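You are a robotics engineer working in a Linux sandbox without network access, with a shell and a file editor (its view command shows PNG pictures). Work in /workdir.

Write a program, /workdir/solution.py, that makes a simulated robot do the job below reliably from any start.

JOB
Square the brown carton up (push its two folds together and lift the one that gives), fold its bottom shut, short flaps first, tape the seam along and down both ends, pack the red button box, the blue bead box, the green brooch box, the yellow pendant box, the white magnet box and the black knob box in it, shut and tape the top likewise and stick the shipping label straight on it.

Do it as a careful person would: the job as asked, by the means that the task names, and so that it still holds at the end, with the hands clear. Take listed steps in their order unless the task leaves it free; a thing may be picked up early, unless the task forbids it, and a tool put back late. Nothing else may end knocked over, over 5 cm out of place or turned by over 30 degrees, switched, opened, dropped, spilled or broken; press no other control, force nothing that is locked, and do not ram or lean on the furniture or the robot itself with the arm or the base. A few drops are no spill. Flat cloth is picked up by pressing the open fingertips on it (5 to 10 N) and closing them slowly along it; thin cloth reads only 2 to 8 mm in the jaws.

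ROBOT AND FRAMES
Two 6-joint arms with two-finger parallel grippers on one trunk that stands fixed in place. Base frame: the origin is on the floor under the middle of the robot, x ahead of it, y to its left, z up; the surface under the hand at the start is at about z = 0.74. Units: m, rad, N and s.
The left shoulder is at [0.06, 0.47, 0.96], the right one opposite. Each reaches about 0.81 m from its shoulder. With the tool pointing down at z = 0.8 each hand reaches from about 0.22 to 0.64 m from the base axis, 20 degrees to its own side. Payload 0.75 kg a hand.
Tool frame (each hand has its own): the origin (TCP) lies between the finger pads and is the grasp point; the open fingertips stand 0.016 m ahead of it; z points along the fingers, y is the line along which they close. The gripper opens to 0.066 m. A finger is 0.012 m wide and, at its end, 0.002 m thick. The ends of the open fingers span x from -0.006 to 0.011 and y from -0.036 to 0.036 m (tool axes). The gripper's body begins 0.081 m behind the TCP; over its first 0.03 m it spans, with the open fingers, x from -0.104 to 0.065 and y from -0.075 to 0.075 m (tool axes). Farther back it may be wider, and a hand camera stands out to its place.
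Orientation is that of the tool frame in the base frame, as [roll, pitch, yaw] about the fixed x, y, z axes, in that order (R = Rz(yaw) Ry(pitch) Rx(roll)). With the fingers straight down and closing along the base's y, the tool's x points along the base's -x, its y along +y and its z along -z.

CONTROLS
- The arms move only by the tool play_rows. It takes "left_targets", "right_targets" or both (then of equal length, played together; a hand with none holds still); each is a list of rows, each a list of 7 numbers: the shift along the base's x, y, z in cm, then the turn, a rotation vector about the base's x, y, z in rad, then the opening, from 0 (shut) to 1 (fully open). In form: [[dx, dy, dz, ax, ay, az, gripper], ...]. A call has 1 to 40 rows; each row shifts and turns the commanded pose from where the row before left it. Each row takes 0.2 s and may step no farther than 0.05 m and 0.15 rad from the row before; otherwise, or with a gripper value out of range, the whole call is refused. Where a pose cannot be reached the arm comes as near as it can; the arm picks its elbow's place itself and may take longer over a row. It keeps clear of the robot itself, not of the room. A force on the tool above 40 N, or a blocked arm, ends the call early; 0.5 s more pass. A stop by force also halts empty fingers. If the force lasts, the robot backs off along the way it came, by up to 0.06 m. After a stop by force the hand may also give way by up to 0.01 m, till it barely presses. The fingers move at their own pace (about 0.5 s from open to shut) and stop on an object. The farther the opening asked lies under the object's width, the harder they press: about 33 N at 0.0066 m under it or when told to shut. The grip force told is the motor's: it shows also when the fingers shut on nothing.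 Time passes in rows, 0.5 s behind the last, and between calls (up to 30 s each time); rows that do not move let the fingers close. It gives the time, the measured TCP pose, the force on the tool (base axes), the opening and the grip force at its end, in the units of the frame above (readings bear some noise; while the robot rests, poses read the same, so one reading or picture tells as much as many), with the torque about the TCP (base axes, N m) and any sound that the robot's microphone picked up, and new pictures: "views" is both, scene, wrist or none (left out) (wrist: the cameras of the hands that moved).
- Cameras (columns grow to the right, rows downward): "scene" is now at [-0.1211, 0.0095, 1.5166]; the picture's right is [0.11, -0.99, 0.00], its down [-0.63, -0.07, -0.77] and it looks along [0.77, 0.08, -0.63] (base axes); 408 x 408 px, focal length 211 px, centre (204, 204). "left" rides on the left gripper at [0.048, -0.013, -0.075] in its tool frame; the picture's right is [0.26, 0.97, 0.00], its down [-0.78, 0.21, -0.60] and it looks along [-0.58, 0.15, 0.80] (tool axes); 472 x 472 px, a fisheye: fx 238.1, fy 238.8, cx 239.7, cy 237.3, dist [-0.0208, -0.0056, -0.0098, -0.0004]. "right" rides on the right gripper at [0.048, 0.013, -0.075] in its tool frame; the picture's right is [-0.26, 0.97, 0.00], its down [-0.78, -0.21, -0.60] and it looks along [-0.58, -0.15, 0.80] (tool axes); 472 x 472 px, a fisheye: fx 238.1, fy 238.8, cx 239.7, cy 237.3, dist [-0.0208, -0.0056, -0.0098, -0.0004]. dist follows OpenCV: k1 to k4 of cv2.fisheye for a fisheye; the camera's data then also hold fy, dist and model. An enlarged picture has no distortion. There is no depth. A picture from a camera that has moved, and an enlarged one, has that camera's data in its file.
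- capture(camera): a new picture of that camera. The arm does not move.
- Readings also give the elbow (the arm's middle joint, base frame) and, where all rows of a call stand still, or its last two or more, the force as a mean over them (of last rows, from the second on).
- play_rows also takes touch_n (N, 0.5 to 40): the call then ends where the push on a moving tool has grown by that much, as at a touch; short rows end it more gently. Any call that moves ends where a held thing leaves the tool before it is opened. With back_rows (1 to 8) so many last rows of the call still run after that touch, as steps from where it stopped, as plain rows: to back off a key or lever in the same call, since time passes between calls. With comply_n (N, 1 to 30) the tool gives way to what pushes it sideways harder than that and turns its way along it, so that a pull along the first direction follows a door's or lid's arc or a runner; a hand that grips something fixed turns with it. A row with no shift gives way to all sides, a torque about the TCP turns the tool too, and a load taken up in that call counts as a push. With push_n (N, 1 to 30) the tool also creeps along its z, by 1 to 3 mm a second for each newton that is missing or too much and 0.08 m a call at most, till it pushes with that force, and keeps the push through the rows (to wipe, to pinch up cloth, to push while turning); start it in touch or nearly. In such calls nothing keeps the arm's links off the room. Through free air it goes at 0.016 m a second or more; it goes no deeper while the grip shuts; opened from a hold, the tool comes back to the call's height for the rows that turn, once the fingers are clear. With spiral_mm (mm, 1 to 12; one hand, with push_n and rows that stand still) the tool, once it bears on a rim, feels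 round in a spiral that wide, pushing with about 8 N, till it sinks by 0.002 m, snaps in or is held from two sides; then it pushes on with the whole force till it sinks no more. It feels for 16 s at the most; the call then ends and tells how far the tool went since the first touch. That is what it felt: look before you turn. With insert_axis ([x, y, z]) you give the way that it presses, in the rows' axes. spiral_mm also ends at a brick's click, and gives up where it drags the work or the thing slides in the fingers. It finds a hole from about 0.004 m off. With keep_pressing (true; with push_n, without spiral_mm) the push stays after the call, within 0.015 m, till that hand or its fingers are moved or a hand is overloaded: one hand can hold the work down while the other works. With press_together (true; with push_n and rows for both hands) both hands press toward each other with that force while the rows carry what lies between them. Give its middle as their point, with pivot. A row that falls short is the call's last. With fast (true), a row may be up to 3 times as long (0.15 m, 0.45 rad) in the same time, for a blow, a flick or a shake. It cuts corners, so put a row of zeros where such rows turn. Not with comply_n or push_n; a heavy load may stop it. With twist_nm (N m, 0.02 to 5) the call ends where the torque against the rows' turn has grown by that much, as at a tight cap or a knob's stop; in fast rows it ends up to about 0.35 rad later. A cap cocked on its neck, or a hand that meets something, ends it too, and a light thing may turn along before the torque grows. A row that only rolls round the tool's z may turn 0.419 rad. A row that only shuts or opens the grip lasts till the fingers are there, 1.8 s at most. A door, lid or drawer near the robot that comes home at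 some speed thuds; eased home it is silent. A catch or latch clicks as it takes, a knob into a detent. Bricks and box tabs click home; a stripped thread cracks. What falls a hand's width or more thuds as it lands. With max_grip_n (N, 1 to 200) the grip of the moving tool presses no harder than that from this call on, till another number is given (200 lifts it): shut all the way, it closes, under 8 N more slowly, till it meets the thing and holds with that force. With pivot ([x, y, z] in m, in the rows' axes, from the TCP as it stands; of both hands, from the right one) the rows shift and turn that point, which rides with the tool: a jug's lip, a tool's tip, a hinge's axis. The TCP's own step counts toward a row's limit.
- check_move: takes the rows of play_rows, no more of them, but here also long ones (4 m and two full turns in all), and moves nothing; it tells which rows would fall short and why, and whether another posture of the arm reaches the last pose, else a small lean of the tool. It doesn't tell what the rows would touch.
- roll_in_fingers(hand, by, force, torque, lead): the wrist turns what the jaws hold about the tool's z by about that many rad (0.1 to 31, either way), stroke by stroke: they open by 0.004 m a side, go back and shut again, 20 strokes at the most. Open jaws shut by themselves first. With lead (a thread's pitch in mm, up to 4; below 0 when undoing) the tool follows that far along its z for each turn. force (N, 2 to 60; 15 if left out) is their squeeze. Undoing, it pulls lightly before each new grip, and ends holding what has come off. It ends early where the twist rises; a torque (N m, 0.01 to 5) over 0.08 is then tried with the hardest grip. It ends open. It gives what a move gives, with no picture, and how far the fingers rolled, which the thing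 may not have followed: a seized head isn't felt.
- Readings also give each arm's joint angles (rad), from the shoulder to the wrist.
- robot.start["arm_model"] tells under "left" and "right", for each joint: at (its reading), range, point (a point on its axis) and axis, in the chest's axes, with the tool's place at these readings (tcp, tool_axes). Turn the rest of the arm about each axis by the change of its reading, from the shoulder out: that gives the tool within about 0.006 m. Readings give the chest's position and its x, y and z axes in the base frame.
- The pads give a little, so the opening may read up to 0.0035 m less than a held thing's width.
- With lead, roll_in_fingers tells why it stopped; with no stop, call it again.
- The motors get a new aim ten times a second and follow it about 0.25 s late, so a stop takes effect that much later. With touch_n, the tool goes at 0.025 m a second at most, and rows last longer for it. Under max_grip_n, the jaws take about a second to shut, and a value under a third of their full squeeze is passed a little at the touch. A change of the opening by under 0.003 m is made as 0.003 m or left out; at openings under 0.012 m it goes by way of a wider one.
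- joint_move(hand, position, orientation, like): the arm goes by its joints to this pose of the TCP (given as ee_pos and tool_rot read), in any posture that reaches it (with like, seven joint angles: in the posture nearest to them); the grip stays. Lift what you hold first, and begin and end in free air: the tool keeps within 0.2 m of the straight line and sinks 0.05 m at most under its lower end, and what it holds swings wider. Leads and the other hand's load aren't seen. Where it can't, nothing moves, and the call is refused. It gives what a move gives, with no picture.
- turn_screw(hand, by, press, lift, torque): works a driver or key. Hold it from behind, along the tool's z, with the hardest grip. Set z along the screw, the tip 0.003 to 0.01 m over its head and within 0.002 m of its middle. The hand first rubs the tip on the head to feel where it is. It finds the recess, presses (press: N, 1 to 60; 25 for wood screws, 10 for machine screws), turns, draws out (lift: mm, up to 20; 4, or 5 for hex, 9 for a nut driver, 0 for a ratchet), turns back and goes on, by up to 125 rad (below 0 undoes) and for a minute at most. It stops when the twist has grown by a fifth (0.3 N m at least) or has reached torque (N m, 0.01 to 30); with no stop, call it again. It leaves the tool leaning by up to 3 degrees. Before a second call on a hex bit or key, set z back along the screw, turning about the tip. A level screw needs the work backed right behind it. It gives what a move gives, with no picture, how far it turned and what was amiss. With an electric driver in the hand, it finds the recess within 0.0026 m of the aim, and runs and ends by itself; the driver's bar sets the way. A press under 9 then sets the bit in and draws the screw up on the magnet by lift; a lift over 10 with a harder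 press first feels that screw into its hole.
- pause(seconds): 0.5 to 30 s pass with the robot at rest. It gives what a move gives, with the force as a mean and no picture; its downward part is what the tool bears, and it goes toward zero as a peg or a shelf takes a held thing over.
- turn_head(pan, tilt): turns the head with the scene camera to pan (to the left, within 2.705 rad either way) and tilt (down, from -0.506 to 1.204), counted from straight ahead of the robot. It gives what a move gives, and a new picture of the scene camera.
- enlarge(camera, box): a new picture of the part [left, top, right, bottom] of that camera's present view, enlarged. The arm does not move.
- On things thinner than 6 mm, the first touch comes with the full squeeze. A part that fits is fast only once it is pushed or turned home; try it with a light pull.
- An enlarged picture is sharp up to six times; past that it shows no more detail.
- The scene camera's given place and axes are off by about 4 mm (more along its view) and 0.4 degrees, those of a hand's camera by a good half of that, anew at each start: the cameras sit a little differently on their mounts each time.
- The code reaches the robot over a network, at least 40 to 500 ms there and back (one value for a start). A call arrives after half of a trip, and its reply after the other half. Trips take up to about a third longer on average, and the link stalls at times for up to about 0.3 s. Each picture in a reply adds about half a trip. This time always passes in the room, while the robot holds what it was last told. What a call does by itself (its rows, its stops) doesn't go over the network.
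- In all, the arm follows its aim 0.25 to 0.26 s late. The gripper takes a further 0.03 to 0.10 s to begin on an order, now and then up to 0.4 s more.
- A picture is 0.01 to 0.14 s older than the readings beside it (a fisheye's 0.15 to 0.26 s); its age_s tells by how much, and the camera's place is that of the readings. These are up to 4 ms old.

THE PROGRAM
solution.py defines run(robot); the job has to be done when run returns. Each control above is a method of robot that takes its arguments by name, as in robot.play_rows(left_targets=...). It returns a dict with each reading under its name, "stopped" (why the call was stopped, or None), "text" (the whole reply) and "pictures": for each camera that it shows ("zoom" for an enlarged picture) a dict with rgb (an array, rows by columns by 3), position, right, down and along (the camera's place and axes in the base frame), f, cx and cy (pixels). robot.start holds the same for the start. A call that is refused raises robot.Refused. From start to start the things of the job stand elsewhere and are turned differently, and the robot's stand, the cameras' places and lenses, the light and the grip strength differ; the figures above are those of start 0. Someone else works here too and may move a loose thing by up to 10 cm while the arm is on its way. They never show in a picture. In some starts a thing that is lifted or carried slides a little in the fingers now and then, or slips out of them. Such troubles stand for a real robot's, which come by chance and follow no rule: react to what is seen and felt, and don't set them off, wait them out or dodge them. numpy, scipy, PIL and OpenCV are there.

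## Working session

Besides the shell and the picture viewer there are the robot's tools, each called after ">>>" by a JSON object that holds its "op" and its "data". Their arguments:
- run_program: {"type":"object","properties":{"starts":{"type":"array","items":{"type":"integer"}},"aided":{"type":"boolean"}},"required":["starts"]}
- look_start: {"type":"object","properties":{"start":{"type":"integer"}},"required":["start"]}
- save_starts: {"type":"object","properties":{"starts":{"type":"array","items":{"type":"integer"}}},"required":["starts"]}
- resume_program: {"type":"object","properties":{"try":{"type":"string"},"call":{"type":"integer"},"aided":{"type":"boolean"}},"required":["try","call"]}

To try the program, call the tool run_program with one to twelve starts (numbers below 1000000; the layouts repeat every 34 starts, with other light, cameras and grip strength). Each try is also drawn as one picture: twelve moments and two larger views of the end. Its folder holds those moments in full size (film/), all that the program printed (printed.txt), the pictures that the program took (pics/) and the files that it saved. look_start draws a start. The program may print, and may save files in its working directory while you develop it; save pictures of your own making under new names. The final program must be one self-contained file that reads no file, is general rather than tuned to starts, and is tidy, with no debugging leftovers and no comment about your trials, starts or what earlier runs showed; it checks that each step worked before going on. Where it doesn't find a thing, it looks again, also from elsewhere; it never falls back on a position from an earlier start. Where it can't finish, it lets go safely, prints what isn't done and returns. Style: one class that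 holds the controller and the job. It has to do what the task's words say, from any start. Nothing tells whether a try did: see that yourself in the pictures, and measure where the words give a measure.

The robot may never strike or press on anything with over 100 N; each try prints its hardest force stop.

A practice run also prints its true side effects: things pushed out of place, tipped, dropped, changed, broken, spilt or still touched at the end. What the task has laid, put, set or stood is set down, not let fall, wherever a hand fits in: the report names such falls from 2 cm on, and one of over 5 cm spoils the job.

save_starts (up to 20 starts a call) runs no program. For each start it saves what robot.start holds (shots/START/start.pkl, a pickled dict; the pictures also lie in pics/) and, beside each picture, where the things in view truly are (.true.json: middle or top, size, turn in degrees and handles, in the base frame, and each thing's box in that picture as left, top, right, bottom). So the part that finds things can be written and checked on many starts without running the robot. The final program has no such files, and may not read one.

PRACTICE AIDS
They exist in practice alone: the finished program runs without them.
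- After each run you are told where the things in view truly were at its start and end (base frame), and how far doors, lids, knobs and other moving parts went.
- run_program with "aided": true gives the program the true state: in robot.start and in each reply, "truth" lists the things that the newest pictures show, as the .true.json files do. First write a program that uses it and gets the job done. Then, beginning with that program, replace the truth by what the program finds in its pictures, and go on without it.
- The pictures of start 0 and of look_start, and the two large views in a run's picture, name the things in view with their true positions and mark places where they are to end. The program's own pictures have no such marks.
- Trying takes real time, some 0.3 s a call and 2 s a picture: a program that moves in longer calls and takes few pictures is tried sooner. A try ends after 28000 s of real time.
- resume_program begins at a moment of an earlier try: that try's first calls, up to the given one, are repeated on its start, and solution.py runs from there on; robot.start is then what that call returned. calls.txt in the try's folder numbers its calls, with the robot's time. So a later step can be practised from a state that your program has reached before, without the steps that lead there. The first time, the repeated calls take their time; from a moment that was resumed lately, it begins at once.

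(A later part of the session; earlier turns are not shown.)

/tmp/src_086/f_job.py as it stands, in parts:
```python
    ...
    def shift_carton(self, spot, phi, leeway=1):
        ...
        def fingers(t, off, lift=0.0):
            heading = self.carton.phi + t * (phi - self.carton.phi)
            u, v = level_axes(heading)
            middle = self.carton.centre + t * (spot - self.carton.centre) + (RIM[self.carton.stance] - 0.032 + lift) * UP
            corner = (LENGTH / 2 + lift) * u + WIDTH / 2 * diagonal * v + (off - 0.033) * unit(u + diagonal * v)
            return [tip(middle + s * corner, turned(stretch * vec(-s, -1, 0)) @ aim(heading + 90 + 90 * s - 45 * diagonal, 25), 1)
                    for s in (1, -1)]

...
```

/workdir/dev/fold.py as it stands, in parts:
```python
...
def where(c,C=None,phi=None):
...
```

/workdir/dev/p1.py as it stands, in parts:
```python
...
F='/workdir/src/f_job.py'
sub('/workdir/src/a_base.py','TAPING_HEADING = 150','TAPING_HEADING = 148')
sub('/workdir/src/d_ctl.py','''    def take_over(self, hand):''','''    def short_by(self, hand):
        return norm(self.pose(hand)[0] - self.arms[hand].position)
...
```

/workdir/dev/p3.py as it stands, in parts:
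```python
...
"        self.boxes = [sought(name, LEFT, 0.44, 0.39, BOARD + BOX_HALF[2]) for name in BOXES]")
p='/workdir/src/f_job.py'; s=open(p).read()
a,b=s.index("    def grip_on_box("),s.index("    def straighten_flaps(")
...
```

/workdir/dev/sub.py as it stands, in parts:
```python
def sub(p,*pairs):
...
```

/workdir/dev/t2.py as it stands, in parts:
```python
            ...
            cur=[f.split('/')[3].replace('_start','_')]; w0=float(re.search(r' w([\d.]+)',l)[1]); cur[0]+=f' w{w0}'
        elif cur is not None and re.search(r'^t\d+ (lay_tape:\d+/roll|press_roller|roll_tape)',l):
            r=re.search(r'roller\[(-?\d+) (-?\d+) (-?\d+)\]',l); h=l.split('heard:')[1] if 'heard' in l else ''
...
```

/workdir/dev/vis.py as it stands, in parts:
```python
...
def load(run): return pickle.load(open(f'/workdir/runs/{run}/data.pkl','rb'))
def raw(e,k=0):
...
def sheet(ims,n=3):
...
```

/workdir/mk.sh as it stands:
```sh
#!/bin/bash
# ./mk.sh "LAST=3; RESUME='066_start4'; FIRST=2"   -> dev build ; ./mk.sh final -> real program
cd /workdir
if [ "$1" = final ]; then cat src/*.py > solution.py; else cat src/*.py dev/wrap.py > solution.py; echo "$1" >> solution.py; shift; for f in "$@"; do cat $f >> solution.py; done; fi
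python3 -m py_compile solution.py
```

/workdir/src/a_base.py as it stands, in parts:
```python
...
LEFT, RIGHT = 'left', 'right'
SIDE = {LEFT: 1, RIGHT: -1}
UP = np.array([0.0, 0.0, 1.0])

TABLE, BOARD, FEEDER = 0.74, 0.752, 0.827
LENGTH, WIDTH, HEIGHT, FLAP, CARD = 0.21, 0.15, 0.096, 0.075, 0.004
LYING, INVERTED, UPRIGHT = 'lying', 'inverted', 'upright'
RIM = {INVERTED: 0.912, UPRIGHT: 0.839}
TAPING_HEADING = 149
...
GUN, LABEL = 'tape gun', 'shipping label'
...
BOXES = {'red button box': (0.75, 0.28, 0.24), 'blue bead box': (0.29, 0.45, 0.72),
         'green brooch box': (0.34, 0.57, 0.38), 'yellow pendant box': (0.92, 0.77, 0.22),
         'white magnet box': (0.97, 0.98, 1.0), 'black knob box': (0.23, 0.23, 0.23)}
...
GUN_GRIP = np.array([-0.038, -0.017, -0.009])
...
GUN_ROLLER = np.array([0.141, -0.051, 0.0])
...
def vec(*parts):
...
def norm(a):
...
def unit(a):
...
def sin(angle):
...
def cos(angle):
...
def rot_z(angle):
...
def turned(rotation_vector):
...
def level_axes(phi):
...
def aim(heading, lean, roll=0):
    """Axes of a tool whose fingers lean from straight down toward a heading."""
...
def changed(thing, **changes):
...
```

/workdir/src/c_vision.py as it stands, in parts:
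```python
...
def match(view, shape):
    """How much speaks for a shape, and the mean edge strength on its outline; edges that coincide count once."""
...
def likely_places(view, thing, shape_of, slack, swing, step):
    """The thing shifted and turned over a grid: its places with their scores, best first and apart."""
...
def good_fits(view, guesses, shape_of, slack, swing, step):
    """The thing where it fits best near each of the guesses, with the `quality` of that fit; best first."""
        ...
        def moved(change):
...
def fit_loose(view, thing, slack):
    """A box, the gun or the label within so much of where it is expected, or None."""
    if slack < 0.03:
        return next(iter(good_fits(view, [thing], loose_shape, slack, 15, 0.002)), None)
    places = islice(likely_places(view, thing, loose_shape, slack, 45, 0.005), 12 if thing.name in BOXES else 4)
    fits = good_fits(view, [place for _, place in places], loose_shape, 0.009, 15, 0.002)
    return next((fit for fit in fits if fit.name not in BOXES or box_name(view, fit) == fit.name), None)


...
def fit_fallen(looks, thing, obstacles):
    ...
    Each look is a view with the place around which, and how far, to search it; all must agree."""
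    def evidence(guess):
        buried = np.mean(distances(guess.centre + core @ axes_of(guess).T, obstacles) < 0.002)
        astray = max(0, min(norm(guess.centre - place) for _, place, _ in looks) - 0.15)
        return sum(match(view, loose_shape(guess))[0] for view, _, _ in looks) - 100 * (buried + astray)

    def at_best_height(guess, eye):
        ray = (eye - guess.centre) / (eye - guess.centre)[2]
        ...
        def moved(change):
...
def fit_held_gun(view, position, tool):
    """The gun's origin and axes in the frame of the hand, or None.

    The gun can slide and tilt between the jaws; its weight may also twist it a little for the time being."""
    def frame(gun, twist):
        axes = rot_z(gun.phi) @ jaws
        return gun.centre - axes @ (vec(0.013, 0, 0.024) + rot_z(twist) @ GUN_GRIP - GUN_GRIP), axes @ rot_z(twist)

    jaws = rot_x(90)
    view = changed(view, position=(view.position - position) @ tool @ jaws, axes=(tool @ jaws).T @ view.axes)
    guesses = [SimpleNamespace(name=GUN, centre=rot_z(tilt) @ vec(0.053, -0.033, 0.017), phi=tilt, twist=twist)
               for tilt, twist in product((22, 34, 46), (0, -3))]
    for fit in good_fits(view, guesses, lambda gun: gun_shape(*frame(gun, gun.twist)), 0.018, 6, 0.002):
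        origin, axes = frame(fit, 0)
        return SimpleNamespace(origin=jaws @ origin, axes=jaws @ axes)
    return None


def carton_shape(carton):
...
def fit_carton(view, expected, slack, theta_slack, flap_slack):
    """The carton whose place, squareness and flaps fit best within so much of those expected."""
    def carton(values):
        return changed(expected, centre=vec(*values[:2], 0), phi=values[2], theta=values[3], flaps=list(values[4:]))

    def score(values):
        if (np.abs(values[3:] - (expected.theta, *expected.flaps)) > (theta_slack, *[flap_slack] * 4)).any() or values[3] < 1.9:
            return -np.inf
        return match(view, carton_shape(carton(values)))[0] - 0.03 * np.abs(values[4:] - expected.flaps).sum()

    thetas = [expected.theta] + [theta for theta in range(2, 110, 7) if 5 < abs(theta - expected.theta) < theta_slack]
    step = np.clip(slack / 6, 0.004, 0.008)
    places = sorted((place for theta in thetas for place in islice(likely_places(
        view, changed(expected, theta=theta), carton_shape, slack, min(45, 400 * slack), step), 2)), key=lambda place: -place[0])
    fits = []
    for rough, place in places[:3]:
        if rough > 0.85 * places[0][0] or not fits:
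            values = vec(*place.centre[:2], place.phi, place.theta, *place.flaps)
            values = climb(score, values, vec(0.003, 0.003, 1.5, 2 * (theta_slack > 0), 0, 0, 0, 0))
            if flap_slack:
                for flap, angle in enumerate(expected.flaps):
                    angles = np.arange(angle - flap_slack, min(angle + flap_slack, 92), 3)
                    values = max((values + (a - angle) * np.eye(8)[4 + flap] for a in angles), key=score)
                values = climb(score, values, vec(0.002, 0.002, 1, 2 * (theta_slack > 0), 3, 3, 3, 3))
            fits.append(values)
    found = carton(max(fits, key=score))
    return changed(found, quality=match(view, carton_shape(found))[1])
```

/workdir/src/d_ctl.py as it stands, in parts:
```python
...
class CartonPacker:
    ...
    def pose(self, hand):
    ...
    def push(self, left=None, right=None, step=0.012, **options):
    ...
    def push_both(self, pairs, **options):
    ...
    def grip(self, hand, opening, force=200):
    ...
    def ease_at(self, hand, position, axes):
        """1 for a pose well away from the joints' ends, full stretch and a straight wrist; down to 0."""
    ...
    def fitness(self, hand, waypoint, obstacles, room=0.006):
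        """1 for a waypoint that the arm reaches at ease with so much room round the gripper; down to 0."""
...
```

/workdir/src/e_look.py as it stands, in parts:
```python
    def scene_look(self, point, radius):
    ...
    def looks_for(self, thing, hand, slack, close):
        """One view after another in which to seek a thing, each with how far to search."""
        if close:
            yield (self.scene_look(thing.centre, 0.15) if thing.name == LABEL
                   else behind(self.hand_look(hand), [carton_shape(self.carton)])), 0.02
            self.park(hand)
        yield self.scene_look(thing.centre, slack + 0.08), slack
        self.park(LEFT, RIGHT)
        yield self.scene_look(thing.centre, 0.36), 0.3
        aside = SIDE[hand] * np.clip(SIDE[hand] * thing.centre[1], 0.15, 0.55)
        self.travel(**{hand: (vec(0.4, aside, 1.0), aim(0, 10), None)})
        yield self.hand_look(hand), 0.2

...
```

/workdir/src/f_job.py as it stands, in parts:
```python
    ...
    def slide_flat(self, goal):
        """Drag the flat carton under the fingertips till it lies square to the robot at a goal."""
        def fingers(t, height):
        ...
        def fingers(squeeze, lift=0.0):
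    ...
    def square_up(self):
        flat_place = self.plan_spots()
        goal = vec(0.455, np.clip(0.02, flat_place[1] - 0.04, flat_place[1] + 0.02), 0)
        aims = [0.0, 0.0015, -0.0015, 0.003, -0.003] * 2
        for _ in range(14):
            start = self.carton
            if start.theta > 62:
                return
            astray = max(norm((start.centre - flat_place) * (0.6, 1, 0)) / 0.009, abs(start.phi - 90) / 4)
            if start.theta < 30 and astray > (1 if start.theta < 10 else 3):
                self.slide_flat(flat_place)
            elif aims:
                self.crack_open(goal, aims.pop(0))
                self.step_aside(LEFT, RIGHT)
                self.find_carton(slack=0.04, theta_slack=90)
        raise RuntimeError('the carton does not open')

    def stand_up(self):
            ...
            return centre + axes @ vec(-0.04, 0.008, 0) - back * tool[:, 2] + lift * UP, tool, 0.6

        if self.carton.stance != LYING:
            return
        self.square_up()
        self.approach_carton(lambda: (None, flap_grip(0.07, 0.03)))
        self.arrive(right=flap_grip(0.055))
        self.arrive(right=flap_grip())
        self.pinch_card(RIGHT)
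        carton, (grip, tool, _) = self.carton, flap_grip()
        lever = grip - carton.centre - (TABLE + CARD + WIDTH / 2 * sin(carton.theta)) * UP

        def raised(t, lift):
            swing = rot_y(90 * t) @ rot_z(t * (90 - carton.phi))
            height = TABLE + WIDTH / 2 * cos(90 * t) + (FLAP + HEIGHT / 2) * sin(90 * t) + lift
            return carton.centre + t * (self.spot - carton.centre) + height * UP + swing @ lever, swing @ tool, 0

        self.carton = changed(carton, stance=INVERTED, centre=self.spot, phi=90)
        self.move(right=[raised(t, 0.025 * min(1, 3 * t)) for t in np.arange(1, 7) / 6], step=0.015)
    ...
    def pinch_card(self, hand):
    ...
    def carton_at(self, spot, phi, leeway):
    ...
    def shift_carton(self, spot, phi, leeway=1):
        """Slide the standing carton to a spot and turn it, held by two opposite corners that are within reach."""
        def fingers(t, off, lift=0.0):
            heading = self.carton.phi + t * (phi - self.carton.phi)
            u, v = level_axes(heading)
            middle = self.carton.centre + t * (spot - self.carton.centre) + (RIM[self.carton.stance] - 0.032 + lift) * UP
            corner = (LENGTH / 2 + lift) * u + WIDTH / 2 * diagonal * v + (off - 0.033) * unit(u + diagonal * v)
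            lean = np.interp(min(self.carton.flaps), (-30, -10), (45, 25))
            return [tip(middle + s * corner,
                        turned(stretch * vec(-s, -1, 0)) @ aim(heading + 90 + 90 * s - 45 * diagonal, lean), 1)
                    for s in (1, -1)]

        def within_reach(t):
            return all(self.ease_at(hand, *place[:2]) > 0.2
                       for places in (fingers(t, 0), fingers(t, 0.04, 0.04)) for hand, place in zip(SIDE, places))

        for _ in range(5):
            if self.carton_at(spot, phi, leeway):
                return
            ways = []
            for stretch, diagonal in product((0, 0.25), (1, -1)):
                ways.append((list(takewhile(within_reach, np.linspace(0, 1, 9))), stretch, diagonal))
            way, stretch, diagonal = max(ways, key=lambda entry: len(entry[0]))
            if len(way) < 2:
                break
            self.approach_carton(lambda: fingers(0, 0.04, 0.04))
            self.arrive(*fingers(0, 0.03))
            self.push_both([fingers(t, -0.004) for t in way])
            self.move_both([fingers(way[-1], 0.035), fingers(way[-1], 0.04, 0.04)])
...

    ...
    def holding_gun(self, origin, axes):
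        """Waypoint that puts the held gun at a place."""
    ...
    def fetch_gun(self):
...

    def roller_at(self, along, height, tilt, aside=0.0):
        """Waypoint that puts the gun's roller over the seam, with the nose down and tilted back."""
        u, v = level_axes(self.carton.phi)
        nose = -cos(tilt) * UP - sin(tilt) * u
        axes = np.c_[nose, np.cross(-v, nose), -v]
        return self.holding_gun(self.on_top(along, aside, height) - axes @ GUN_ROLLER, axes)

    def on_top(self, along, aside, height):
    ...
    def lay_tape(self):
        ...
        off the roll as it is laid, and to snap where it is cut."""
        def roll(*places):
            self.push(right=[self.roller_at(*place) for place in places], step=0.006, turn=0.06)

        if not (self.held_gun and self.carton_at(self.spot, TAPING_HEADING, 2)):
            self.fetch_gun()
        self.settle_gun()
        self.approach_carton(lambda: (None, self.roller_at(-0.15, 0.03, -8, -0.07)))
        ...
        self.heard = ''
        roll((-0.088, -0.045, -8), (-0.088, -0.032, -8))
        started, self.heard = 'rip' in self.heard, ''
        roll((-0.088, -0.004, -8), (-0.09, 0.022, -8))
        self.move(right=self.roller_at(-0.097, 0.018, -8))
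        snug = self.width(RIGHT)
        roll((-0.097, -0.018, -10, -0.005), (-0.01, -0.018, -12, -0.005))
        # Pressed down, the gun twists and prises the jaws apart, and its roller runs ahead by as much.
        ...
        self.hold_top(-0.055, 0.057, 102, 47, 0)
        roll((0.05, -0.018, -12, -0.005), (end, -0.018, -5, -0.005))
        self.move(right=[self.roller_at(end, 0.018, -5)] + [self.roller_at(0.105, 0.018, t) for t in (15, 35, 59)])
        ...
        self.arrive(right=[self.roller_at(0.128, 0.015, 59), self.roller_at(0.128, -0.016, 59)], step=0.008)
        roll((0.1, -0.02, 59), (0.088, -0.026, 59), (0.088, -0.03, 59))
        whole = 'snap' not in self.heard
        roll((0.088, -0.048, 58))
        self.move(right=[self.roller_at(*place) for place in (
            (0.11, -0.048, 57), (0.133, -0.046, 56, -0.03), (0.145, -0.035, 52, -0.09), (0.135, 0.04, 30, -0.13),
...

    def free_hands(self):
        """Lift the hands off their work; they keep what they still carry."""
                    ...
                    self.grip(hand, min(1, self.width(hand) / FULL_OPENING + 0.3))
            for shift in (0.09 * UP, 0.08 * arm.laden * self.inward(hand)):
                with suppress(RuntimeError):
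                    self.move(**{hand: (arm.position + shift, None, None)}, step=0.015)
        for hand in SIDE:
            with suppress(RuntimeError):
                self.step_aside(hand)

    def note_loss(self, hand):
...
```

View /workdir/v.png

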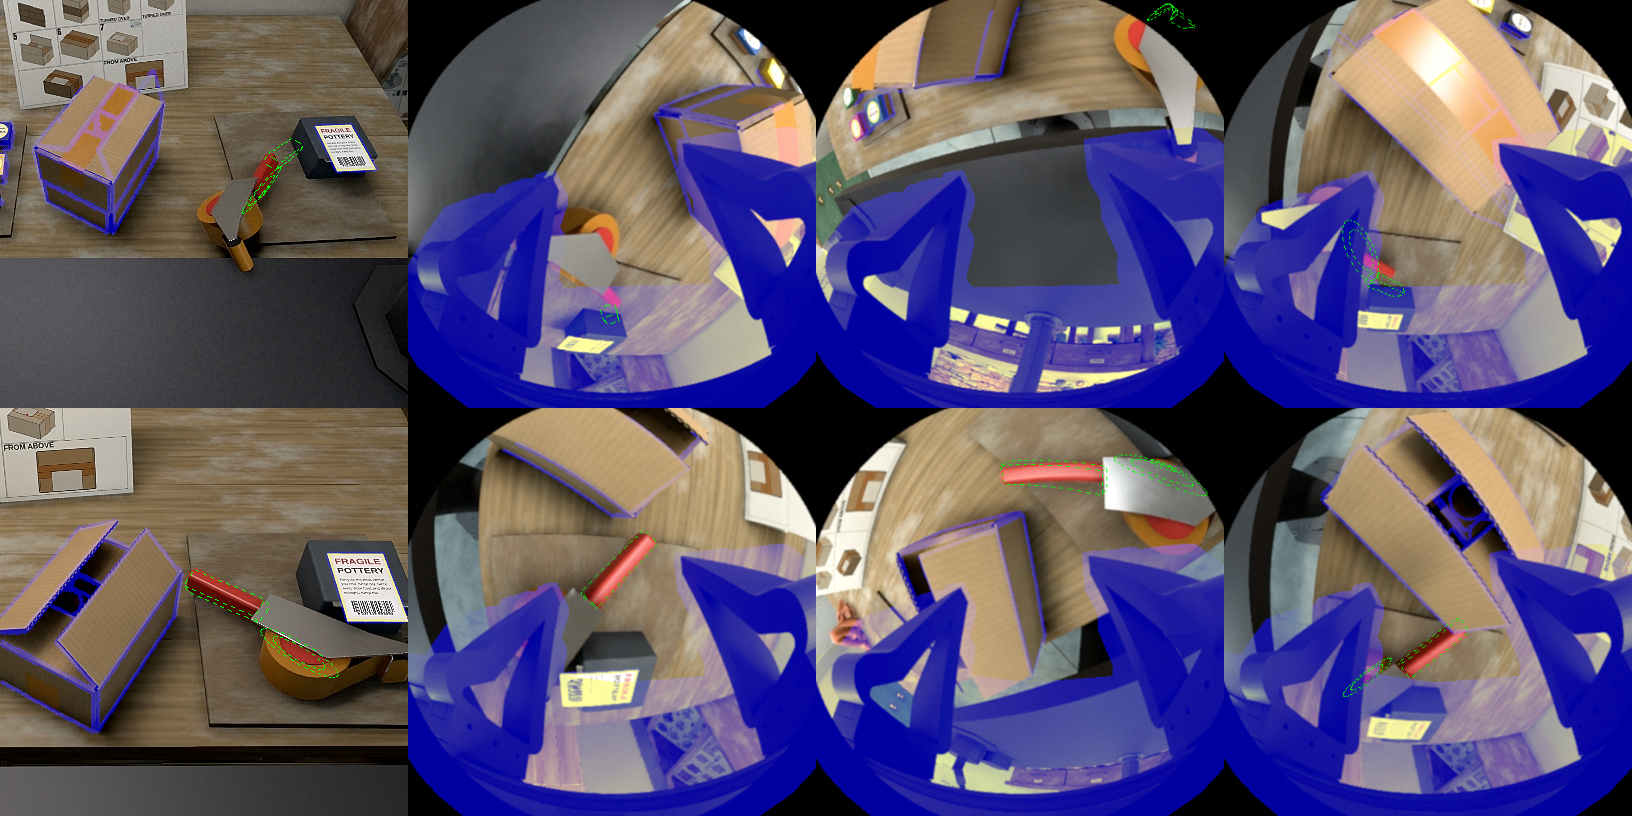

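```bash
cd /workdir && cat dev/sub.py && cp -r src /tmp/src_087 && cat > dev/p7.py <<'EOF'
from sub import sub
J,V,E,D='/workdir/src/f_job.py','/workdir/src/c_vision.py','/workdir/src/e_look.py','/workdir/src/d_ctl.py'
# ---- tape pressure
sub(J,'''    def roller_at(self, along, height, tilt, aside=0.0):
        """Waypoint that puts the gun's roller over the seam, with the nose down and tilted back."""
        u, v = level_axes(self.carton.phi)
        nose = -cos(tilt) * UP - sin(tilt) * u
        axes = np.c_[nose, np.cross(-v, nose), -v]
        return self.holding_gun(self.on_top(along, aside, height) - axes @ GUN_ROLLER, axes)
''','''    def roller_at(self, along, height, tilt, aside=0.0, twist=0.0):
        """Waypoint that puts the gun's roller over the seam, with the nose down and tilted back.

        The hand tilts on by as much as the gun twists in the jaws."""
        u, v = level_axes(self.carton.phi)
        nose = -cos(tilt) * UP - sin(tilt) * u
        axes = np.c_[nose, np.cross(-v, nose), -v]
        position, tool, _ = self.holding_gun(self.on_top(along, aside, height) - axes @ GUN_ROLLER, axes)
        return position, turned(-np.radians(twist) * v) @ tool, 0

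    def roll(self, *places):
        self.push(right=[self.roller_at(*place) for place in places], step=0.006, turn=0.06)

    def press_on_wall(self, along, height, tilt, give):
        """Press the roller on an end wall till the arm gives by so much; returns the twist that this takes."""
        arm, roller, twist = self.arms[RIGHT], self.held_gun.origin + self.held_gun.axes @ GUN_ROLLER, 0.0
        for _ in range(3):
            self.roll((along, height, tilt, 0, twist))
            position, tool = self.pose(RIGHT)
            lack = give - abs((arm.position - position + (arm.axes - tool) @ roller) @ level_axes(self.carton.phi)[0])
            if lack < 0.001:
                break
            twist += np.sign(along) * min(4, 700 * lack)
        return twist
''')
sub(J,'''        def roll(*places):
            self.push(right=[self.roller_at(*place) for place in places], step=0.006, turn=0.06)

        if not (self.held_gun and self.carton_at(self.spot, TAPING_HEADING, 2)):
            self.fetch_gun()
''','''        held = self.held_gun
        if not (held and norm(held.origin + held.axes @ GUN_GRIP) < 0.016 and self.carton_at(self.spot, TAPING_HEADING, 2)):
            self.fetch_gun()
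''')
sub(J,'''        roll((-0.088, -0.045, -8), (-0.088, -0.032, -8))
        started, self.heard = 'rip' in self.heard, ''
        roll((-0.088, -0.004, -8), (-0.09, 0.022, -8))
''','''        twist = self.press_on_wall(-0.088, -0.045, -8, 0.024)
        self.roll((-0.088, -0.032, -8, 0, twist))
        started, self.heard = 'rip' in self.heard, ''
        self.roll((-0.088, -0.004, -8, 0, twist), (-0.09, 0.022, -8))
''')
sub(J,'''        roll((-0.097, -0.018, -10''','''        self.roll((-0.097, -0.018, -10''')
sub(J,'''        roll((0.05, -0.018, -12''','''        self.roll((0.05, -0.018, -12''')
sub(J,'''        roll((0.1, -0.02, 59), (0.088, -0.026, 59), (0.088, -0.03, 59))
        whole = 'snap' not in self.heard
        roll((0.088, -0.048, 58))
''','''        twist = self.press_on_wall(0.088, -0.024, 59, 0.016)
        self.roll((0.088, -0.03, 59, 0, twist))
        whole = 'snap' not in self.heard
        self.roll((0.088, -0.048, 58, 0, twist))
''')
# ---- sliding the flat carton
sub(J,'''        aims = [0.0, 0.0015, -0.0015, 0.003, -0.003] * 2
''','''        aims, slides = [0.0, 0.0015, -0.0015, 0.003, -0.003] * 2, 0
''')
sub(J,'''            if start.theta < 30 and astray > (1 if start.theta < 10 else 3):
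                self.slide_flat(flat_place)
''','''            if start.theta < 30 and astray > (1 if start.theta < 10 else 3) + slides // 2:
                self.slide_flat(flat_place)
                slides += 1
''')
# ---- survey
sub(V,'''    places = islice(likely_places(view, thing, loose_shape, slack, 45, 0.005), 12 if thing.name in BOXES else 4)
    fits = good_fits(view, [place for _, place in places], loose_shape, 0.009, 15, 0.002)
''','''    places = (place for _, place in likely_places(view, thing, loose_shape, slack, 45, 0.005) if place.centre[0] < FARTHEST)
    fits = good_fits(view, islice(places, 16 if thing.name in BOXES else 4), loose_shape, 0.009, 15, 0.002)
''')
sub('/workdir/src/a_base.py','''TABLE, BOARD, FEEDER = 0.74, 0.752, 0.827
''','''TABLE, BOARD, FEEDER = 0.74, 0.752, 0.827
# Things are sought up to this x; behind it stands the leaflet, whose drawings look like them.
FARTHEST = 0.62
''')
sub(E,'''self.scene_look(thing.centre, slack + 0.08), slack''','''self.scene_look(thing.centre, 1.3 * slack + 0.05), slack''')
# ---- flap estimates
sub(V,'''    """The carton whose place, squareness and flaps fit best within so much of those expected."""
''','''    """The carton whose place, squareness and flaps fit best within so much of those expected.

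    Its floor may be hidden by boxes. A spread flap shows little, so it takes more to count as moved."""
''')
sub(V,'''    def score(values):
        if (np.abs(values[3:]''','''    def evidence(guess):
        contents = [(guess.centre + TABLE * UP, rot_z(guess.phi), vec(0.085, 0.063, 0.042))] * (guess.stance == UPRIGHT)
        return match(changed(view, screens=contents), carton_shape(guess))

    def score(values):
        if (np.abs(values[3:]''')
sub(V,'''        return match(view, carton_shape(carton(values)))[0] - 0.03 * np.abs(values[4:] - expected.flaps).sum()
''','''        doubts = np.where(np.less(expected.flaps, -25), 0.25, 0.03)
        return evidence(carton(values))[0] - doubts @ np.abs(values[4:] - expected.flaps)
''')
sub(V,'''quality=match(view, carton_shape(found))[1])''','''quality=evidence(found)[1])''')
sub(J,'''        self.pinch_card(RIGHT)
        self.grip(LEFT, 0.7)
''','''        for hand in SIDE:
            self.pinch_card(hand)
        self.grip(LEFT, 0.7)
''')
# ---- held gun: wider search
sub(V,'''    guesses = [SimpleNamespace(name=GUN, centre=rot_z(tilt) @ vec(0.053, -0.033, 0.017), phi=tilt, twist=twist)
               for tilt, twist in product((22, 34, 46), (0, -3))]
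''','''    guesses = [SimpleNamespace(name=GUN, centre=rot_z(tilt) @ vec(0.053 + slid, -0.033, 0.017), phi=tilt, twist=twist)
               for tilt, (twist, slid) in product((22, 34, 46, 58), ((0, 0), (-3, 0), (0, 0.03)))]
''')
EOF
cd dev && python3 p7.py && cd ..; sed -n 60,105p src/a_base.py | grep -v '^$'; cat dev/mock2.py | head -70
```

```text
def sub(p,*pairs):
    p=p if p[0]=='/' else '/workdir/'+p; s=open(p).read()
    for a,b in zip(pairs[::2],pairs[1::2]):
        assert s.count(a)>=1,('missing',a); s=s.replace(a,b)
    open(p,'w').write(s)
def sin(angle):
    return np.sin(np.radians(angle))
def cos(angle):
    return np.cos(np.radians(angle))
def wrap(angle, period=360):
    return (angle + period / 2) % period - period / 2
def rot_x(angle):
    c, s = cos(angle), sin(angle)
    return np.array([[1, 0, 0], [0, c, -s], [0, s, c]])
def rot_y(angle):
    c, s = cos(angle), sin(angle)
    return np.array([[c, 0, s], [0, 1, 0], [-s, 0, c]])
def rot_z(angle):
    c, s = cos(angle), sin(angle)
    return np.array([[c, -s, 0], [s, c, 0], [0, 0, 1]])
def turn_of(matrix):
    return Rotation.from_matrix(matrix).as_rotvec()
def turned(rotation_vector):
    return Rotation.from_rotvec(rotation_vector).as_matrix()
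def heading_of(direction):
    return np.degrees(np.arctan2(direction[1], direction[0]))
def level_axes(phi):
    return vec(cos(phi), sin(phi), 0), vec(sin(phi), -cos(phi), 0)
def aim(heading, lean, roll=0):
"""dry run: python3 dev/mock2.py START...  (perfect tracking; warns of near collisions, singular wrists, long reach)"""
import sys,os,io,contextlib,pickle,json,numpy as np
from scipy.spatial.transform import Rotation as Rot
os.makedirs(f'/tmp/mock{os.getpid()}',exist_ok=True); os.chdir(f'/tmp/mock{os.getpid()}')
sys.path.insert(0,'/workdir'); import solution as S
from solution import *
class Robot:
    class Refused(Exception): pass
    def __init__(s,start):
        st=pickle.load(open(f'/workdir/shots/{start}/start.pkl','rb')); s.pics=st['pictures']
        s.truth=[t for c in ('scene','left','right') for t in json.load(open(f'/workdir/shots/{start}/pics/000_{c}.true.json'))['things']]
        s.q={h:np.array(st[h+'_joint angles'])[[0,1,3,4,5,6]] for h in SIDE}; s.w={h:.066 for h in SIDE}; s.t=0; s.n=0; s.pic=0
        s.arm={h:SimpleNamespace(side=k,shoulder=vec(.06,.47*k,.96)) for h,k in SIDE.items()}; s.start=s.reply()
        t=[t for t in s.truth if 'inside' in t['name']][0]; u,v=level_axes(t['yaw']+180)
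        s.start['carton']=SimpleNamespace(stance=LYING,centre=vec(*t['top'][:2],0)+.042*v-.075*u,phi=t['yaw']+180,theta=2,flaps=[0]*4)
    def reply(s):
        s.n+=1; r={'stopped':None,'text':'heard: rip','time_s':s.t,'truth':s.truth,'pictures':{**s.pics,'zoom':s.pics['scene']}}
        for h in SIDE:
            p,R=forward(s.arm[h],s.q[h]); r.update({h+'_ee_pos':p,h+'_tool_rot':Rot.from_matrix(R).as_euler('xyz'),h+'_ft_force':np.zeros(3),h+'_grip_width':s.w[h],h+'_grasp_force':0.,h+'_joint angles':np.insert(s.q[h],2,0)})
        return r
    def __getattr__(s,n):
        s.pic+=n in('enlarge','capture'); return lambda **k: s.reply()
W={}
def warn(kind,tag,val,start):
    k=(tag,kind); W.setdefault(k,{}); W[k][start]=min(val,W[k].get(start,9))
S.fit_loose=lambda *a:None; S.TRIES=1
class Mocked(Dev):
    def find_carton(s,slack=0,theta_slack=0,flap_slack=0,**e): s.carton=changed(s.carton,**e); R.pic+=1
    def seek_carton(s,*g): s.carton=R.start['carton']
    def find(s,t,*a,**k):
        s.scene_view(t.centre,.2); n='red tape gun' if t.name==GUN else t.name
        if n in s.T: f=s.true_thing(n,90 if n in BOXES else 180)
        else: f=s.true_thing(LABEL,180); f.centre=f.centre+rot_z(f.phi)@vec(.004,.146,-.046)
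        vars(t).update(vars(f)); return t
    def find_held_gun(s):
        s.sagged = not getattr(s, 'sagged', 0) and 'settle' in caller(); s.note_held_gun(changed(s.held_gun, axes=rot_y(-47 if s.sagged else -GUN_LEAN[s.carton.stance]) @ np.diag([1., -1, -1])))
    def tape_is_on(s): return True
    def free_hands(s): pass
    def label_on_top(s): s.step_aside(LEFT,RIGHT); return SimpleNamespace(centre=s.on_top(0,-.026,0),phi=s.carton.phi)
    def calibrate(s):
        S.adjust_errors=lambda *a:(np.zeros(36),np.full(16,99)); super().calibrate()
    def play(s,paths,touching=(),**k):
        tag=S.caller(); n=max(map(len,paths.values())); things=s.obstacles(); nc=len(things)
        c=s.carton; things=sum(map(blocks_of,s.things()),ROOM)
        for i in range(n):
            for h,p in paths.items():
                q,g=p[i]; step=np.abs(q-R.q[h]).max(); R.q[h]=q; R.w[h]=g*.066 if g else .051 if 'box' in tag else .022 if 'gun' in tag or h==RIGHT and s.held_gun else .003 if 'pinch' in tag or R.w[h]==.003 else 0
                if q[4]<.25: warn('q5 '+h,tag,q[4],START)
                if step>.7: warn('-jstep '+h,tag,-step,START)
                m=np.minimum(q-JOINT_LOW,JOINT_HIGH-q)
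                if m.min()<.08: warn(f'limit{m.argmin()} '+h,tag,m.min(),START)
                d=norm(linkage(s.arms[h],q)[3]-s.arms[h].shoulder)
                r=norm((linkage(s.arms[h],q)[3]-s.arms[h].shoulder)[:2])
                if s.arms[h].laden and r>.525: warn('-laden r',tag,-r,START)
                if d>.582: warn('-reach '+h,tag,-d,START)
            if i%2 and i<n-1: continue
            B={h:arm_blocks(s.arms[h],R.q[h],R.w[h]/.066,s.arms[h].load) for h in SIDE}
            g=clearance(skin(B[LEFT]),B[RIGHT])
            if g<.015: warn('arms',tag,g,START)
            for h in paths:
                body=skin(B[h][:5]+B[h][-1:]); g=clearance(body,things)
                if g<.012: warn('things '+h,tag,g,START)
                if c and 'travel' in tag or 'aside' in tag or 'approach' in tag:
                    g=clearance(skin(B[h]),s.obstacles())
                    if g<.01: warn('travel '+h,tag,g,START)
        R.t+=.6+.2*n; CartonPacker.play(s,paths,touching,**k)
exec(os.environ.get('SET',''),vars(S))
S.Mocked=Mocked; S.CLASS='Mocked'
for START in sys.argv[1:]:
    R=Robot(START)
```

```bash
cd /workdir && cat > dev/p8.py <<'EOF'
from sub import sub
J,V,E,D='/workdir/src/f_job.py','/workdir/src/c_vision.py','/workdir/src/e_look.py','/workdir/src/d_ctl.py'
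sub(J,'''        """Slide the standing carton to a spot and turn it, held by two opposite corners that are within reach."""
''','''        """Slide the standing carton to a spot and turn it, as far at a time as the hands reach.

        They hold two opposite corners, or the short flaps while the long ones are spread over those."""
''','''            corner = (LENGTH / 2 + lift) * u + WIDTH / 2 * diagonal * v + (off - 0.033) * unit(u + diagonal * v)
            lean = np.interp(min(self.carton.flaps), (-30, -10), (45, 25))
''','''            if spread:
                return [(middle + s * LENGTH / 2 * u - 0.02 * v + (0.08 + lift) * UP,
                         aim(heading - 90, 20 + 80 * stretch), 0.7 * (off > 0)) for s in (1, -1)]
            corner = (LENGTH / 2 + lift) * u + WIDTH / 2 * diagonal * v + (off - 0.033) * unit(u + diagonal * v)
''','''- 45 * diagonal, lean), 1)''','''- 45 * diagonal, 25), 1)''',
'''            return all(self.ease_at(hand, *place[:2]) > 0.2
                       for places in (fingers(t, 0), fingers(t, 0.04, 0.04)) for hand, place in zip(SIDE, places))

        for _ in range(5):
''','''            return all(self.ease_at(hand, *place[:2]) > least
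                       for off, lift, least in ((0, 0, 0.2), (0.035, 0, 0), (0.04, 0.04, 0.2))
                       for hand, place in zip(SIDE, fingers(t, off, lift)))

        spread = min(self.carton.flaps) < -22 and max(self.carton.flaps) < 15
        for _ in range(5):
''','''            self.push_both([fingers(t, -0.004) for t in way])''','''            self.push_both([fingers(t, -0.004) for t in 3 * spread * [0] + way])''',
'''    def free_hands(self):''','''    def way_out(self, hand):
        """Up, unless an empty hand gets much clearer of the things by drawing back along its fingers."""
        arm, obstacles = self.arms[hand], self.obstacles()
        up, back = (sum(self.fitness(hand, (arm.position + distance * way, arm.axes, arm.opening), obstacles, 0.015)
                        for distance in (0.03, 0.06, 0.09)) for way in (UP, -arm.axes[:, 2]))
        return -arm.axes[:, 2] if back > up + 0.8 and not arm.load else UP

    def free_hands(self):''','''for shift in (0.09 * UP, 0.08 * arm.laden''','''for shift in (0.09 * self.way_out(hand), 0.08 * arm.laden''')
EOF
cd dev && python3 p8.py && cd .. && grep -h "left the tool\|SLIP" runs/08[3-6]*/log.txt /dev/null -H | sed 's/  */ /g' | cut -c6-150 | grep -v "RETRY" | grep -v "085_\|SLIP"; python3 dev/lg.py 086_start3 | grep -B6 -A8 "left the tool" | tail -32 | cut -c1-150
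```

```text
083_start6/log.txt:t424 STOP lay_tape:1369/move stopped in row 9 (right hand): the held thing left the tool; the commanded pose is now the measur
084_start7/log.txt:t489 STOP pick_box:1476/move stopped in row 5 (left hand): the held thing left the tool; the commanded pose is now the measure
t64 LOOK survey:1091/seek_carton lyi [424 -54] phi93 th4 f[0 0 0 0] q0.24 off [-16 -74]
t180 LOOK square_up:1189/find_carton lyi [442 -20] phi87 th84 f[0 0 0 0] q0.26 off [-13 -9] err[1 -5] -1 0 lyi tf[0 0 0 0] tilt[1 0 0]
t484 SLIP red button box pack_box:1688/push 1 5
t487 RETRY the held thing left the tool ['<lambda>:1822', 'pack_box:1688']
t523 FALLEN red butt [391 95 766] phi-4 up[0. 0. 1.] q44 true [390 98 764] 0 cpu6
t542 LOOK pack_box:1685/approach_carton upr [364 83] phi87 th88 f[-36 0 -32 1] q0.22 off [-3 34] err[1 -4] 1 -2 upr tf[-35 0 -33 0] tilt[1 0 1]
t598 RETRY the green brooch box is not in the hand ['<lambda>:1822', 'pack_box:1684']
t638 FALLEN green br [372 336 769] phi-2 up[0. 0. 1.] q66 true [368 340 769] 0 cpu5
t710 SLIP white magnet box pack_box:1685/approach_carton 10 16
t715 RETRY the held thing left the tool ['<lambda>:1822', 'pack_box:1685']
t754 FALLEN white ma [379 63 805] phi270 up[0.1 1. 0. ] q45 true [378 66 806] 90 cpu6
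t809 SLIP black knob box pack_box:1688/push 1 5
t812 pack_box:1688/push l[332 86 843] e[-1 2 -5] F[1 -2 2] w0.0 heard: thud
t812 RETRY the held thing left the tool ['<lambda>:1822', 'pack_box:1688']
t852 FALLEN black kn [334 85 763] phi-2 up[0. 0.1 1. ] q31 true [333 86 761] 0 cpu6
t870 shift_carton:1344/arrive l[457 194 826] e[7 8 5] F[-4 8 6] r[280 -21 822] e[-4 1 0] F[-8 -13 6]
t871 shift_carton:1344/arrive l[459 193 826] e[9 7 5] F[1 13 10] r[280 -19 822] e[-4 3 0] F[-12 -13 6]
t873 shift_carton:1345/push_both l[459 195 828] e[41 61 6] F[-7 3 0] r[283 -2 815] e[-29 32 -6] F[2 6 -1]
t873 STOP shift_carton:1345/push_both stopped in row 4 (right hand): the force on the tool passed its limit at 40 N (the readings are from after the s
t873 RETRY stopped in row 4 (right hand): the force on the tool passed its limit at 40 N (the reading ['fold_flaps:1271', 'straighten_flaps:1704']
t887 LOOK attempt:1812/seek_carton upr [378 94] phi66 th88 f[-36 0 -28 0] q0.22 off [11 12] err[3 -3] -1 1 upr tf[-35 0 -28 0] tilt[1 1 1]
t901 shift_carton:1345/push_both l[440 155 821] e[21 22 0] F[21 5 -4] r[297 -28 823] e[-15 6 2] F[-10 3 2]
t1093 SLIP upright lay_tape:1554/move 1 33
t1096 RETRY the held thing left the tool ['lay_tape:1554', 'move:827']
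t1128 lay_tape:1531/move r[568 -83 960] e[3 -3 -29] F[21 11 -8] w21.8 roller[-129 -10 -76] q5 0.95
t1129 lay_tape:1533/roll r[562 -80 951] e[31 -19 -55] F[-10 -7 -6] w21.8 roller[-122 -12 -85] q5 0.93
t1129 STOP lay_tape:1533/roll stopped in row 3 (right hand): the force on the tool passed its limit at 40 N (the readings are from after the stop); th
t1129 RETRY stopped in row 3 (right hand): the force on the tool passed its limit at 40 N (the reading ['lay_tape:1533', 'roll:1520']
t1130 free_hands:1784/push l[329 29 880] e[3 -7 23] F[1 0 -4]
t1132 free_hands:1786/grip l[329 28 880] e[3 -7 23] F[1 0 -4]
t1134 free_hands:1788/move l[328 28 970] e[2 -7 23] F[1 -1 -5]
t1136 free_hands:1788/move r[563 -81 1032] e[1 -1 -9] F[-14 -8 -8] w21.8 roller[-122 -16 -3] q5 1.20
```

```bash
cd /workdir && grep -l "left the tool" runs/07*/log.txt runs/08[0-2]*/log.txt; ls -d runs/07[2-9]* runs/08[0-2]* | wc -l; ./mk.sh "LAST=99" && timeout 550 python3 dev/mock2.py 19 2>&1 | tail -30; grep "== 7" runs/087_start45/log.txt;  awk '$2>=352 && $2<=356' runs/087_start41/calls.txt
```

```text
24
19 717 s 379 calls 82 pics; 
park:965/wait_at -reach right 19:-0.596 (1)
slide_flat:1151/approach_carton -reach right 19:-0.583 (1)
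settle_gun:1521/push arms 19:0.000 (1)
settle_gun:1522/move arms 19:0.000 (1)
lay_tape:1613/roll q5 right 19:0.125 (1)
lay_tape:1614/move q5 right 19:0.180 (1)
hold_top:1578/push arms 19:0.012 (1)
press_on_wall:1562/roll arms 19:0.009 (1)
lay_tape:1622/roll arms 19:0.006 (1)
lay_tape:1624/roll arms 19:0.003 (1)
grip_gun:1453/arrive things right 19:0.011 (1)
grip_gun:1454/grip things right 19:0.011 (1)
lay_tape:1620/arrive -laden r 19:-0.525 (1)
return_gun:1543/withdraw things right 19:0.006 (1)
t284 == 7 lay_tape real 516
183 353.8 s play_rows
184 355.0 s pause
185 355.1 s capture
```

```bash
cd /workdir && awk '$2>=283 && $2<=286' runs/087_start45/calls.txt; ./mk.sh "RESUME='087_start41'; FIRST=7; LAST=9; TRIES=2"
```

```text
142 283.8 s play_rows
143 284.9 s pause
144 285.0 s capture
```

>>> {"op": "resume_program", "data": {"try": "087_start41", "call": 183, "aided": true}}

```text
start 41: the program ran to its end; ended at 473 s after 53 calls; force stops 0; side effects: none; picture: runs/088_start41/film.png
truly, at the start (base frame, m): brown carton middle [0.381, 0.035, 0.742], turned -79.0 degrees; red button box middle [0.33, 0.325, 0.769], turned -87.0 degrees; brown carton inside top [0.34, 0.027, 0.818], turned -79.0 degrees; blue bead box middle [0.33, 0.231, 0.769], turned -94.0 degrees; green brooch box middle [0.42, 0.325, 0.769], turned -89.0 degrees; yellow pendant box middle [0.42, 0.231, 0.769], turned -87.0 degrees; white magnet box middle [0.51, 0.325, 0.769], turned -94.0 degrees; black knob box middle [0.51, 0.231, 0.769], turned -89.0 degrees; shipping label middle [0.449, -0.467, 0.827], turned -92.0 degrees; brown carton left wall middle [0.376, 0.065, 0.748], turned to 2.0 degrees (shut 90.0, open 0.0); brown carton left bottom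 flap middle [0.295, 0.049, 0.748], turned to 0.0 degrees (shut 90.0, open 0.0); brown carton front bottom flap middle [0.297, 0.019, 0.742], turned to 0.0 degrees (shut 90.0, open 0.0); brown carton back wall middle [0.41, -0.112, 0.751], turned to 178.0 degrees (shut 90.0, open 0.0); brown carton back bottom flap middle [0.325, -0.128, 0.751], turned to 0.0 degrees (shut 90.0, open 0.0); brown carton left top flap middle [0.457, 0.081, 0.748], turned to 0.0 degrees (shut 90.0, open 0.0); brown carton front top flap middle [0.466, 0.052, 0.742], turned to 0.0 degrees (shut 90.0, open 0.0)
truly, at the end (base frame, m): brown carton middle [0.351, -0.068, 0.864], turned -30.0 degrees; red button box middle [0.33, 0.325, 0.769], turned -87.0 degrees; brown carton inside top [0.389, -0.002, 0.906], turned -30.0 degrees; blue bead box middle [0.33, 0.231, 0.769], turned -94.0 degrees; green brooch box middle [0.42, 0.325, 0.769], turned -89.0 degrees; yellow pendant box middle [0.42, 0.231, 0.769], turned -87.0 degrees; white magnet box middle [0.51, 0.325, 0.769], turned -94.0 degrees; black knob box middle [0.51, 0.231, 0.769], turned -89.0 degrees; shipping label middle [0.449, -0.467, 0.827], turned -92.0 degrees; red tape gun middle [0.46, -0.319, 0.781], turned -2.0 degrees; tape board middle [0.457, -0.396, 0.746], turned -92.0 degrees; brown carton back bottom flap middle [0.409, 0.032, 0.912], turned to 90.3 degrees (shut 90.0, open 0.0); brown carton back wall middle [0.427, 0.065, 0.864], turned to 90.3 degrees (shut 90.0, open 0.0); label feeder middle [0.475, -0.469, 0.789], turned -92.0 degrees; brown carton left bottom flap middle [0.329, 0.032, 0.908], turned to 90.0 degrees (shut 90.0, open 0.0); brown carton right bottom flap middle [0.449, -0.035, 0.908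], turned to 90.0 degrees (shut 90.0, open 0.0)
truly, parts that move: brown carton left wall turns from 90 (shut) to 0 (open) degrees: 2 at the start, 2 to 135 on the way, 89.7 at the end; brown carton left bottom flap turns from 90 (shut) to 0 (open) degrees: 0 at the start, 0 to 108.2 on the way, 90 at the end; brown carton front bottom flap turns from 90 (shut) to 0 (open) degrees: 0 at the start, -0.7 to 90.3 on the way, 90.2 at the end; brown carton back wall turns from 90 (shut) to 0 (open) degrees: 178 at the start, 45 to 178 on the way, 90.3 at the end; brown carton back bottom flap turns from 90 (shut) to 0 (open) degrees: 0 at the start, -1.6 to 90.3 on the way, 90.3 at the end; brown carton left top flap turns from 90 (shut) to 0 (open) degrees: 0 at the start, 0 to 0 on the way, 0 at the end; brown carton front top flap turns from 90 (shut) to 0 (open) degrees: 0 at the start, -0.9 to 3 on the way, 1 at the end; brown carton back top flap turns from 90 (shut) to 0 (open) degrees: 0 at the start, -1.3 to 0.4 on the way, 0.2 at the end
t472 END inv [389  -2] phi151 th90 f[90 90 90 90] tilt[1 1 0] age12 real 211
```

```bash
cd /workdir && sed -i 's/press_roller|roll_tape/press_on_wall/' dev/t2.py && python3 dev/t2.py 088; python3 dev/dv.py 088_start41; python3 dev/dv.py 088_start41 -1; ./mk.sh "RESUME='087_start45'; FIRST=7; LAST=9; TRIES=2"
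```

```text
088_41 w22.0 b28 (-106,-44|0.8) (-96,-40|2.0)r (-93,-39|2.0) (-93,-26|2.4)r (-91,27|0.0)r (-8,-2|2.4)rrr (75,0|2.4)rr (101,-25|1.6) (96,-24|2.4)r (93,-21|2.8) (93,-21|2.8)r (92,-39|2.8) TAPE True
0 held find_held_gun | 1 held find_held_gun | 2 carton lay_tape | 3 held find_held_gun | 4 held find_held_gun | 5 carton lay_tape | 6 carton lay_tape | 7 tape tape_is_on
```

>>> {"op": "resume_program", "data": {"try": "087_start45", "call": 142}}

```text
start 45: the program ran to its end; ended at 487 s after 95 calls; force stops 0; side effects: tape gun is still touched; picture: runs/089_start45/film.png
truly, at the start (base frame, m): brown carton middle [0.41, 0.029, 0.742], turned -92.0 degrees; red button box middle [0.451, 0.433, 0.769], turned 179.0 degrees; brown carton inside top [0.367, 0.031, 0.818], turned -92.0 degrees; blue bead box middle [0.357, 0.44, 0.769], turned 172.0 degrees; green brooch box middle [0.445, 0.344, 0.769], turned 177.0 degrees; yellow pendant box middle [0.351, 0.35, 0.769], turned 179.0 degrees; white magnet box middle [0.439, 0.254, 0.769], turned 172.0 degrees; black knob box middle [0.345, 0.26, 0.769], turned 177.0 degrees; shipping label middle [0.45, -0.476, 0.827], turned -84.0 degrees; brown carton front bottom flap middle [0.323, 0.033, 0.742], turned to 0.0 degrees (shut 90.0, open 0.0); brown carton left bottom flap middle [0.328, 0.063, 0.748], turned to 0.0 degrees (shut 90.0, open 0.0); brown carton back bottom flap middle [0.317, -0.117, 0.751], turned to 0.0 degrees (shut 90.0, open 0.0); brown carton left wall middle [0.411, 0.06, 0.748], turned to 2.0 degrees (shut 90.0, open 0.0); brown carton back wall middle [0.403, -0.12, 0.751], turned to 178.0 degrees (shut 90.0, open 0.0); brown carton front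 top flap middle [0.496, 0.026, 0.742], turned to 0.0 degrees (shut 90.0, open 0.0); brown carton left top flap middle [0.493, 0.056, 0.748], turned to 0.0 degrees (shut 90.0, open 0.0)
truly, at the end (base frame, m): brown carton middle [0.362, -0.063, 0.864], turned -28.0 degrees; red button box middle [0.451, 0.433, 0.769], turned 179.0 degrees; brown carton inside top [0.398, 0.005, 0.906], turned -28.0 degrees; blue bead box middle [0.357, 0.44, 0.769], turned 172.0 degrees; green brooch box middle [0.445, 0.344, 0.769], turned 177.0 degrees; yellow pendant box middle [0.351, 0.35, 0.769], turned 179.0 degrees; white magnet box middle [0.439, 0.254, 0.769], turned 172.0 degrees; black knob box middle [0.345, 0.26, 0.769], turned 177.0 degrees; shipping label middle [0.45, -0.476, 0.827], turned -84.0 degrees; red tape gun middle [0.49, -0.297, 1.059], turned 71.0 degrees; brown carton back wall middle [0.436, 0.072, 0.864], turned to 90.8 degrees (shut 90.0, open 0.0); brown carton back bottom flap middle [0.418, 0.039, 0.912], turned to 90.3 degrees (shut 90.0, open 0.0); order board middle [0.398, 0.347, 0.746], turned 176.0 degrees; brown carton left bottom flap middle [0.338, 0.037, 0.908], turned to 90.0 degrees (shut 90.0, open 0.0); brown carton left wall middle [0.304, 0.055, 0.864], turned to 89.2 degrees (shut 90.0, open 0.0); brown carton back top flap middle [0.435, 0.072, 0.778], turned to 0.2 degrees (shut 90.0, open 0.0)
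truly, parts that move: brown carton front bottom flap turns from 90 (shut) to 0 (open) degrees: 0 at the start, 0 to 90.3 on the way, 90.3 at the end; brown carton left bottom flap turns from 90 (shut) to 0 (open) degrees: 0 at the start, 0 to 107.8 on the way, 90 at the end; brown carton back bottom flap turns from 90 (shut) to 0 (open) degrees: 0 at the start, -1.7 to 90.3 on the way, 90.3 at the end; brown carton left wall turns from 90 (shut) to 0 (open) degrees: 2 at the start, 2 to 135 on the way, 89.2 at the end; brown carton back wall turns from 90 (shut) to 0 (open) degrees: 178 at the start, 45 to 178 on the way, 90.8 at the end; brown carton front top flap turns from 90 (shut) to 0 (open) degrees: 0 at the start, -0.3 to 1 on the way, -0.1 at the end; brown carton left top flap turns from 90 (shut) to 0 (open) degrees: 0 at the start, 0 to 0 on the way, 0 at the end; brown carton back top flap turns from 90 (shut) to 0 (open) degrees: 0 at the start, -0.4 to 2.3 on the way, 0.2 at the end
t392 RETRY the tape does not cover the seam and both ends ['lay_tape:1632']
t469 RETRY the tape gun sits askew in the hand ['lay_tape:1592', 'settle_gun:1524']
t487 FAILED 7 RuntimeError('the tape gun sits askew in the hand') ['lay_tape:1592', 'settle_gun:1524'] inv [399   6] phi152 th89 f[20 88 51 94] tilt[1 0 1] age215
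```

```bash
cd /workdir && python3 dev/t2.py 089; grep "HELD\|TAPE" runs/089_start45/log.txt | tr '\n' ';'; cd dev; cat > t6.py <<'EOF'
from vis import *
ims=[]
for r in ('088_start41','089_start45'):
    d=load(r); ims+=[raw(e).rgb[...,::-1] for e in d if e['kind']=='tape']
ims+=[raw(e).rgb[...,::-1] for e in d if e['kind']=='held'][-4::3]
sheet(ims,4)
EOF
python3 t6.py
```

```text
089_45 w22.0 b27 (-103,-46|0.9) (-95,-41|1.9) (-86,-38|3.1) (-79,-25|3.4)r (-89,23|0.0)rr (-4,-4|2.5)rrrr (80,-7|2.5)rr (98,-28|2.5) (92,-20|3.4)sr (88,-11|4.4) (84,-14|5.0) (84,-31|5.0) RETRY the ta
t285   HELD [ 38 -17  25] beta 48.9;t303   HELD [ 41 -17  11] beta 28.0;t310   HELD [ 41 -17  11] beta 27.6;t360   HELD [ 45 -17  19] beta 39.2;t415   HELD [ 51 -17  29] beta 45.0;t435   HELD [ 54 -17  21] beta 33.5;t452   HELD [ 54 -17  22] beta 35.5;t469   HELD [ 54 -17  21] beta 35.3;
```

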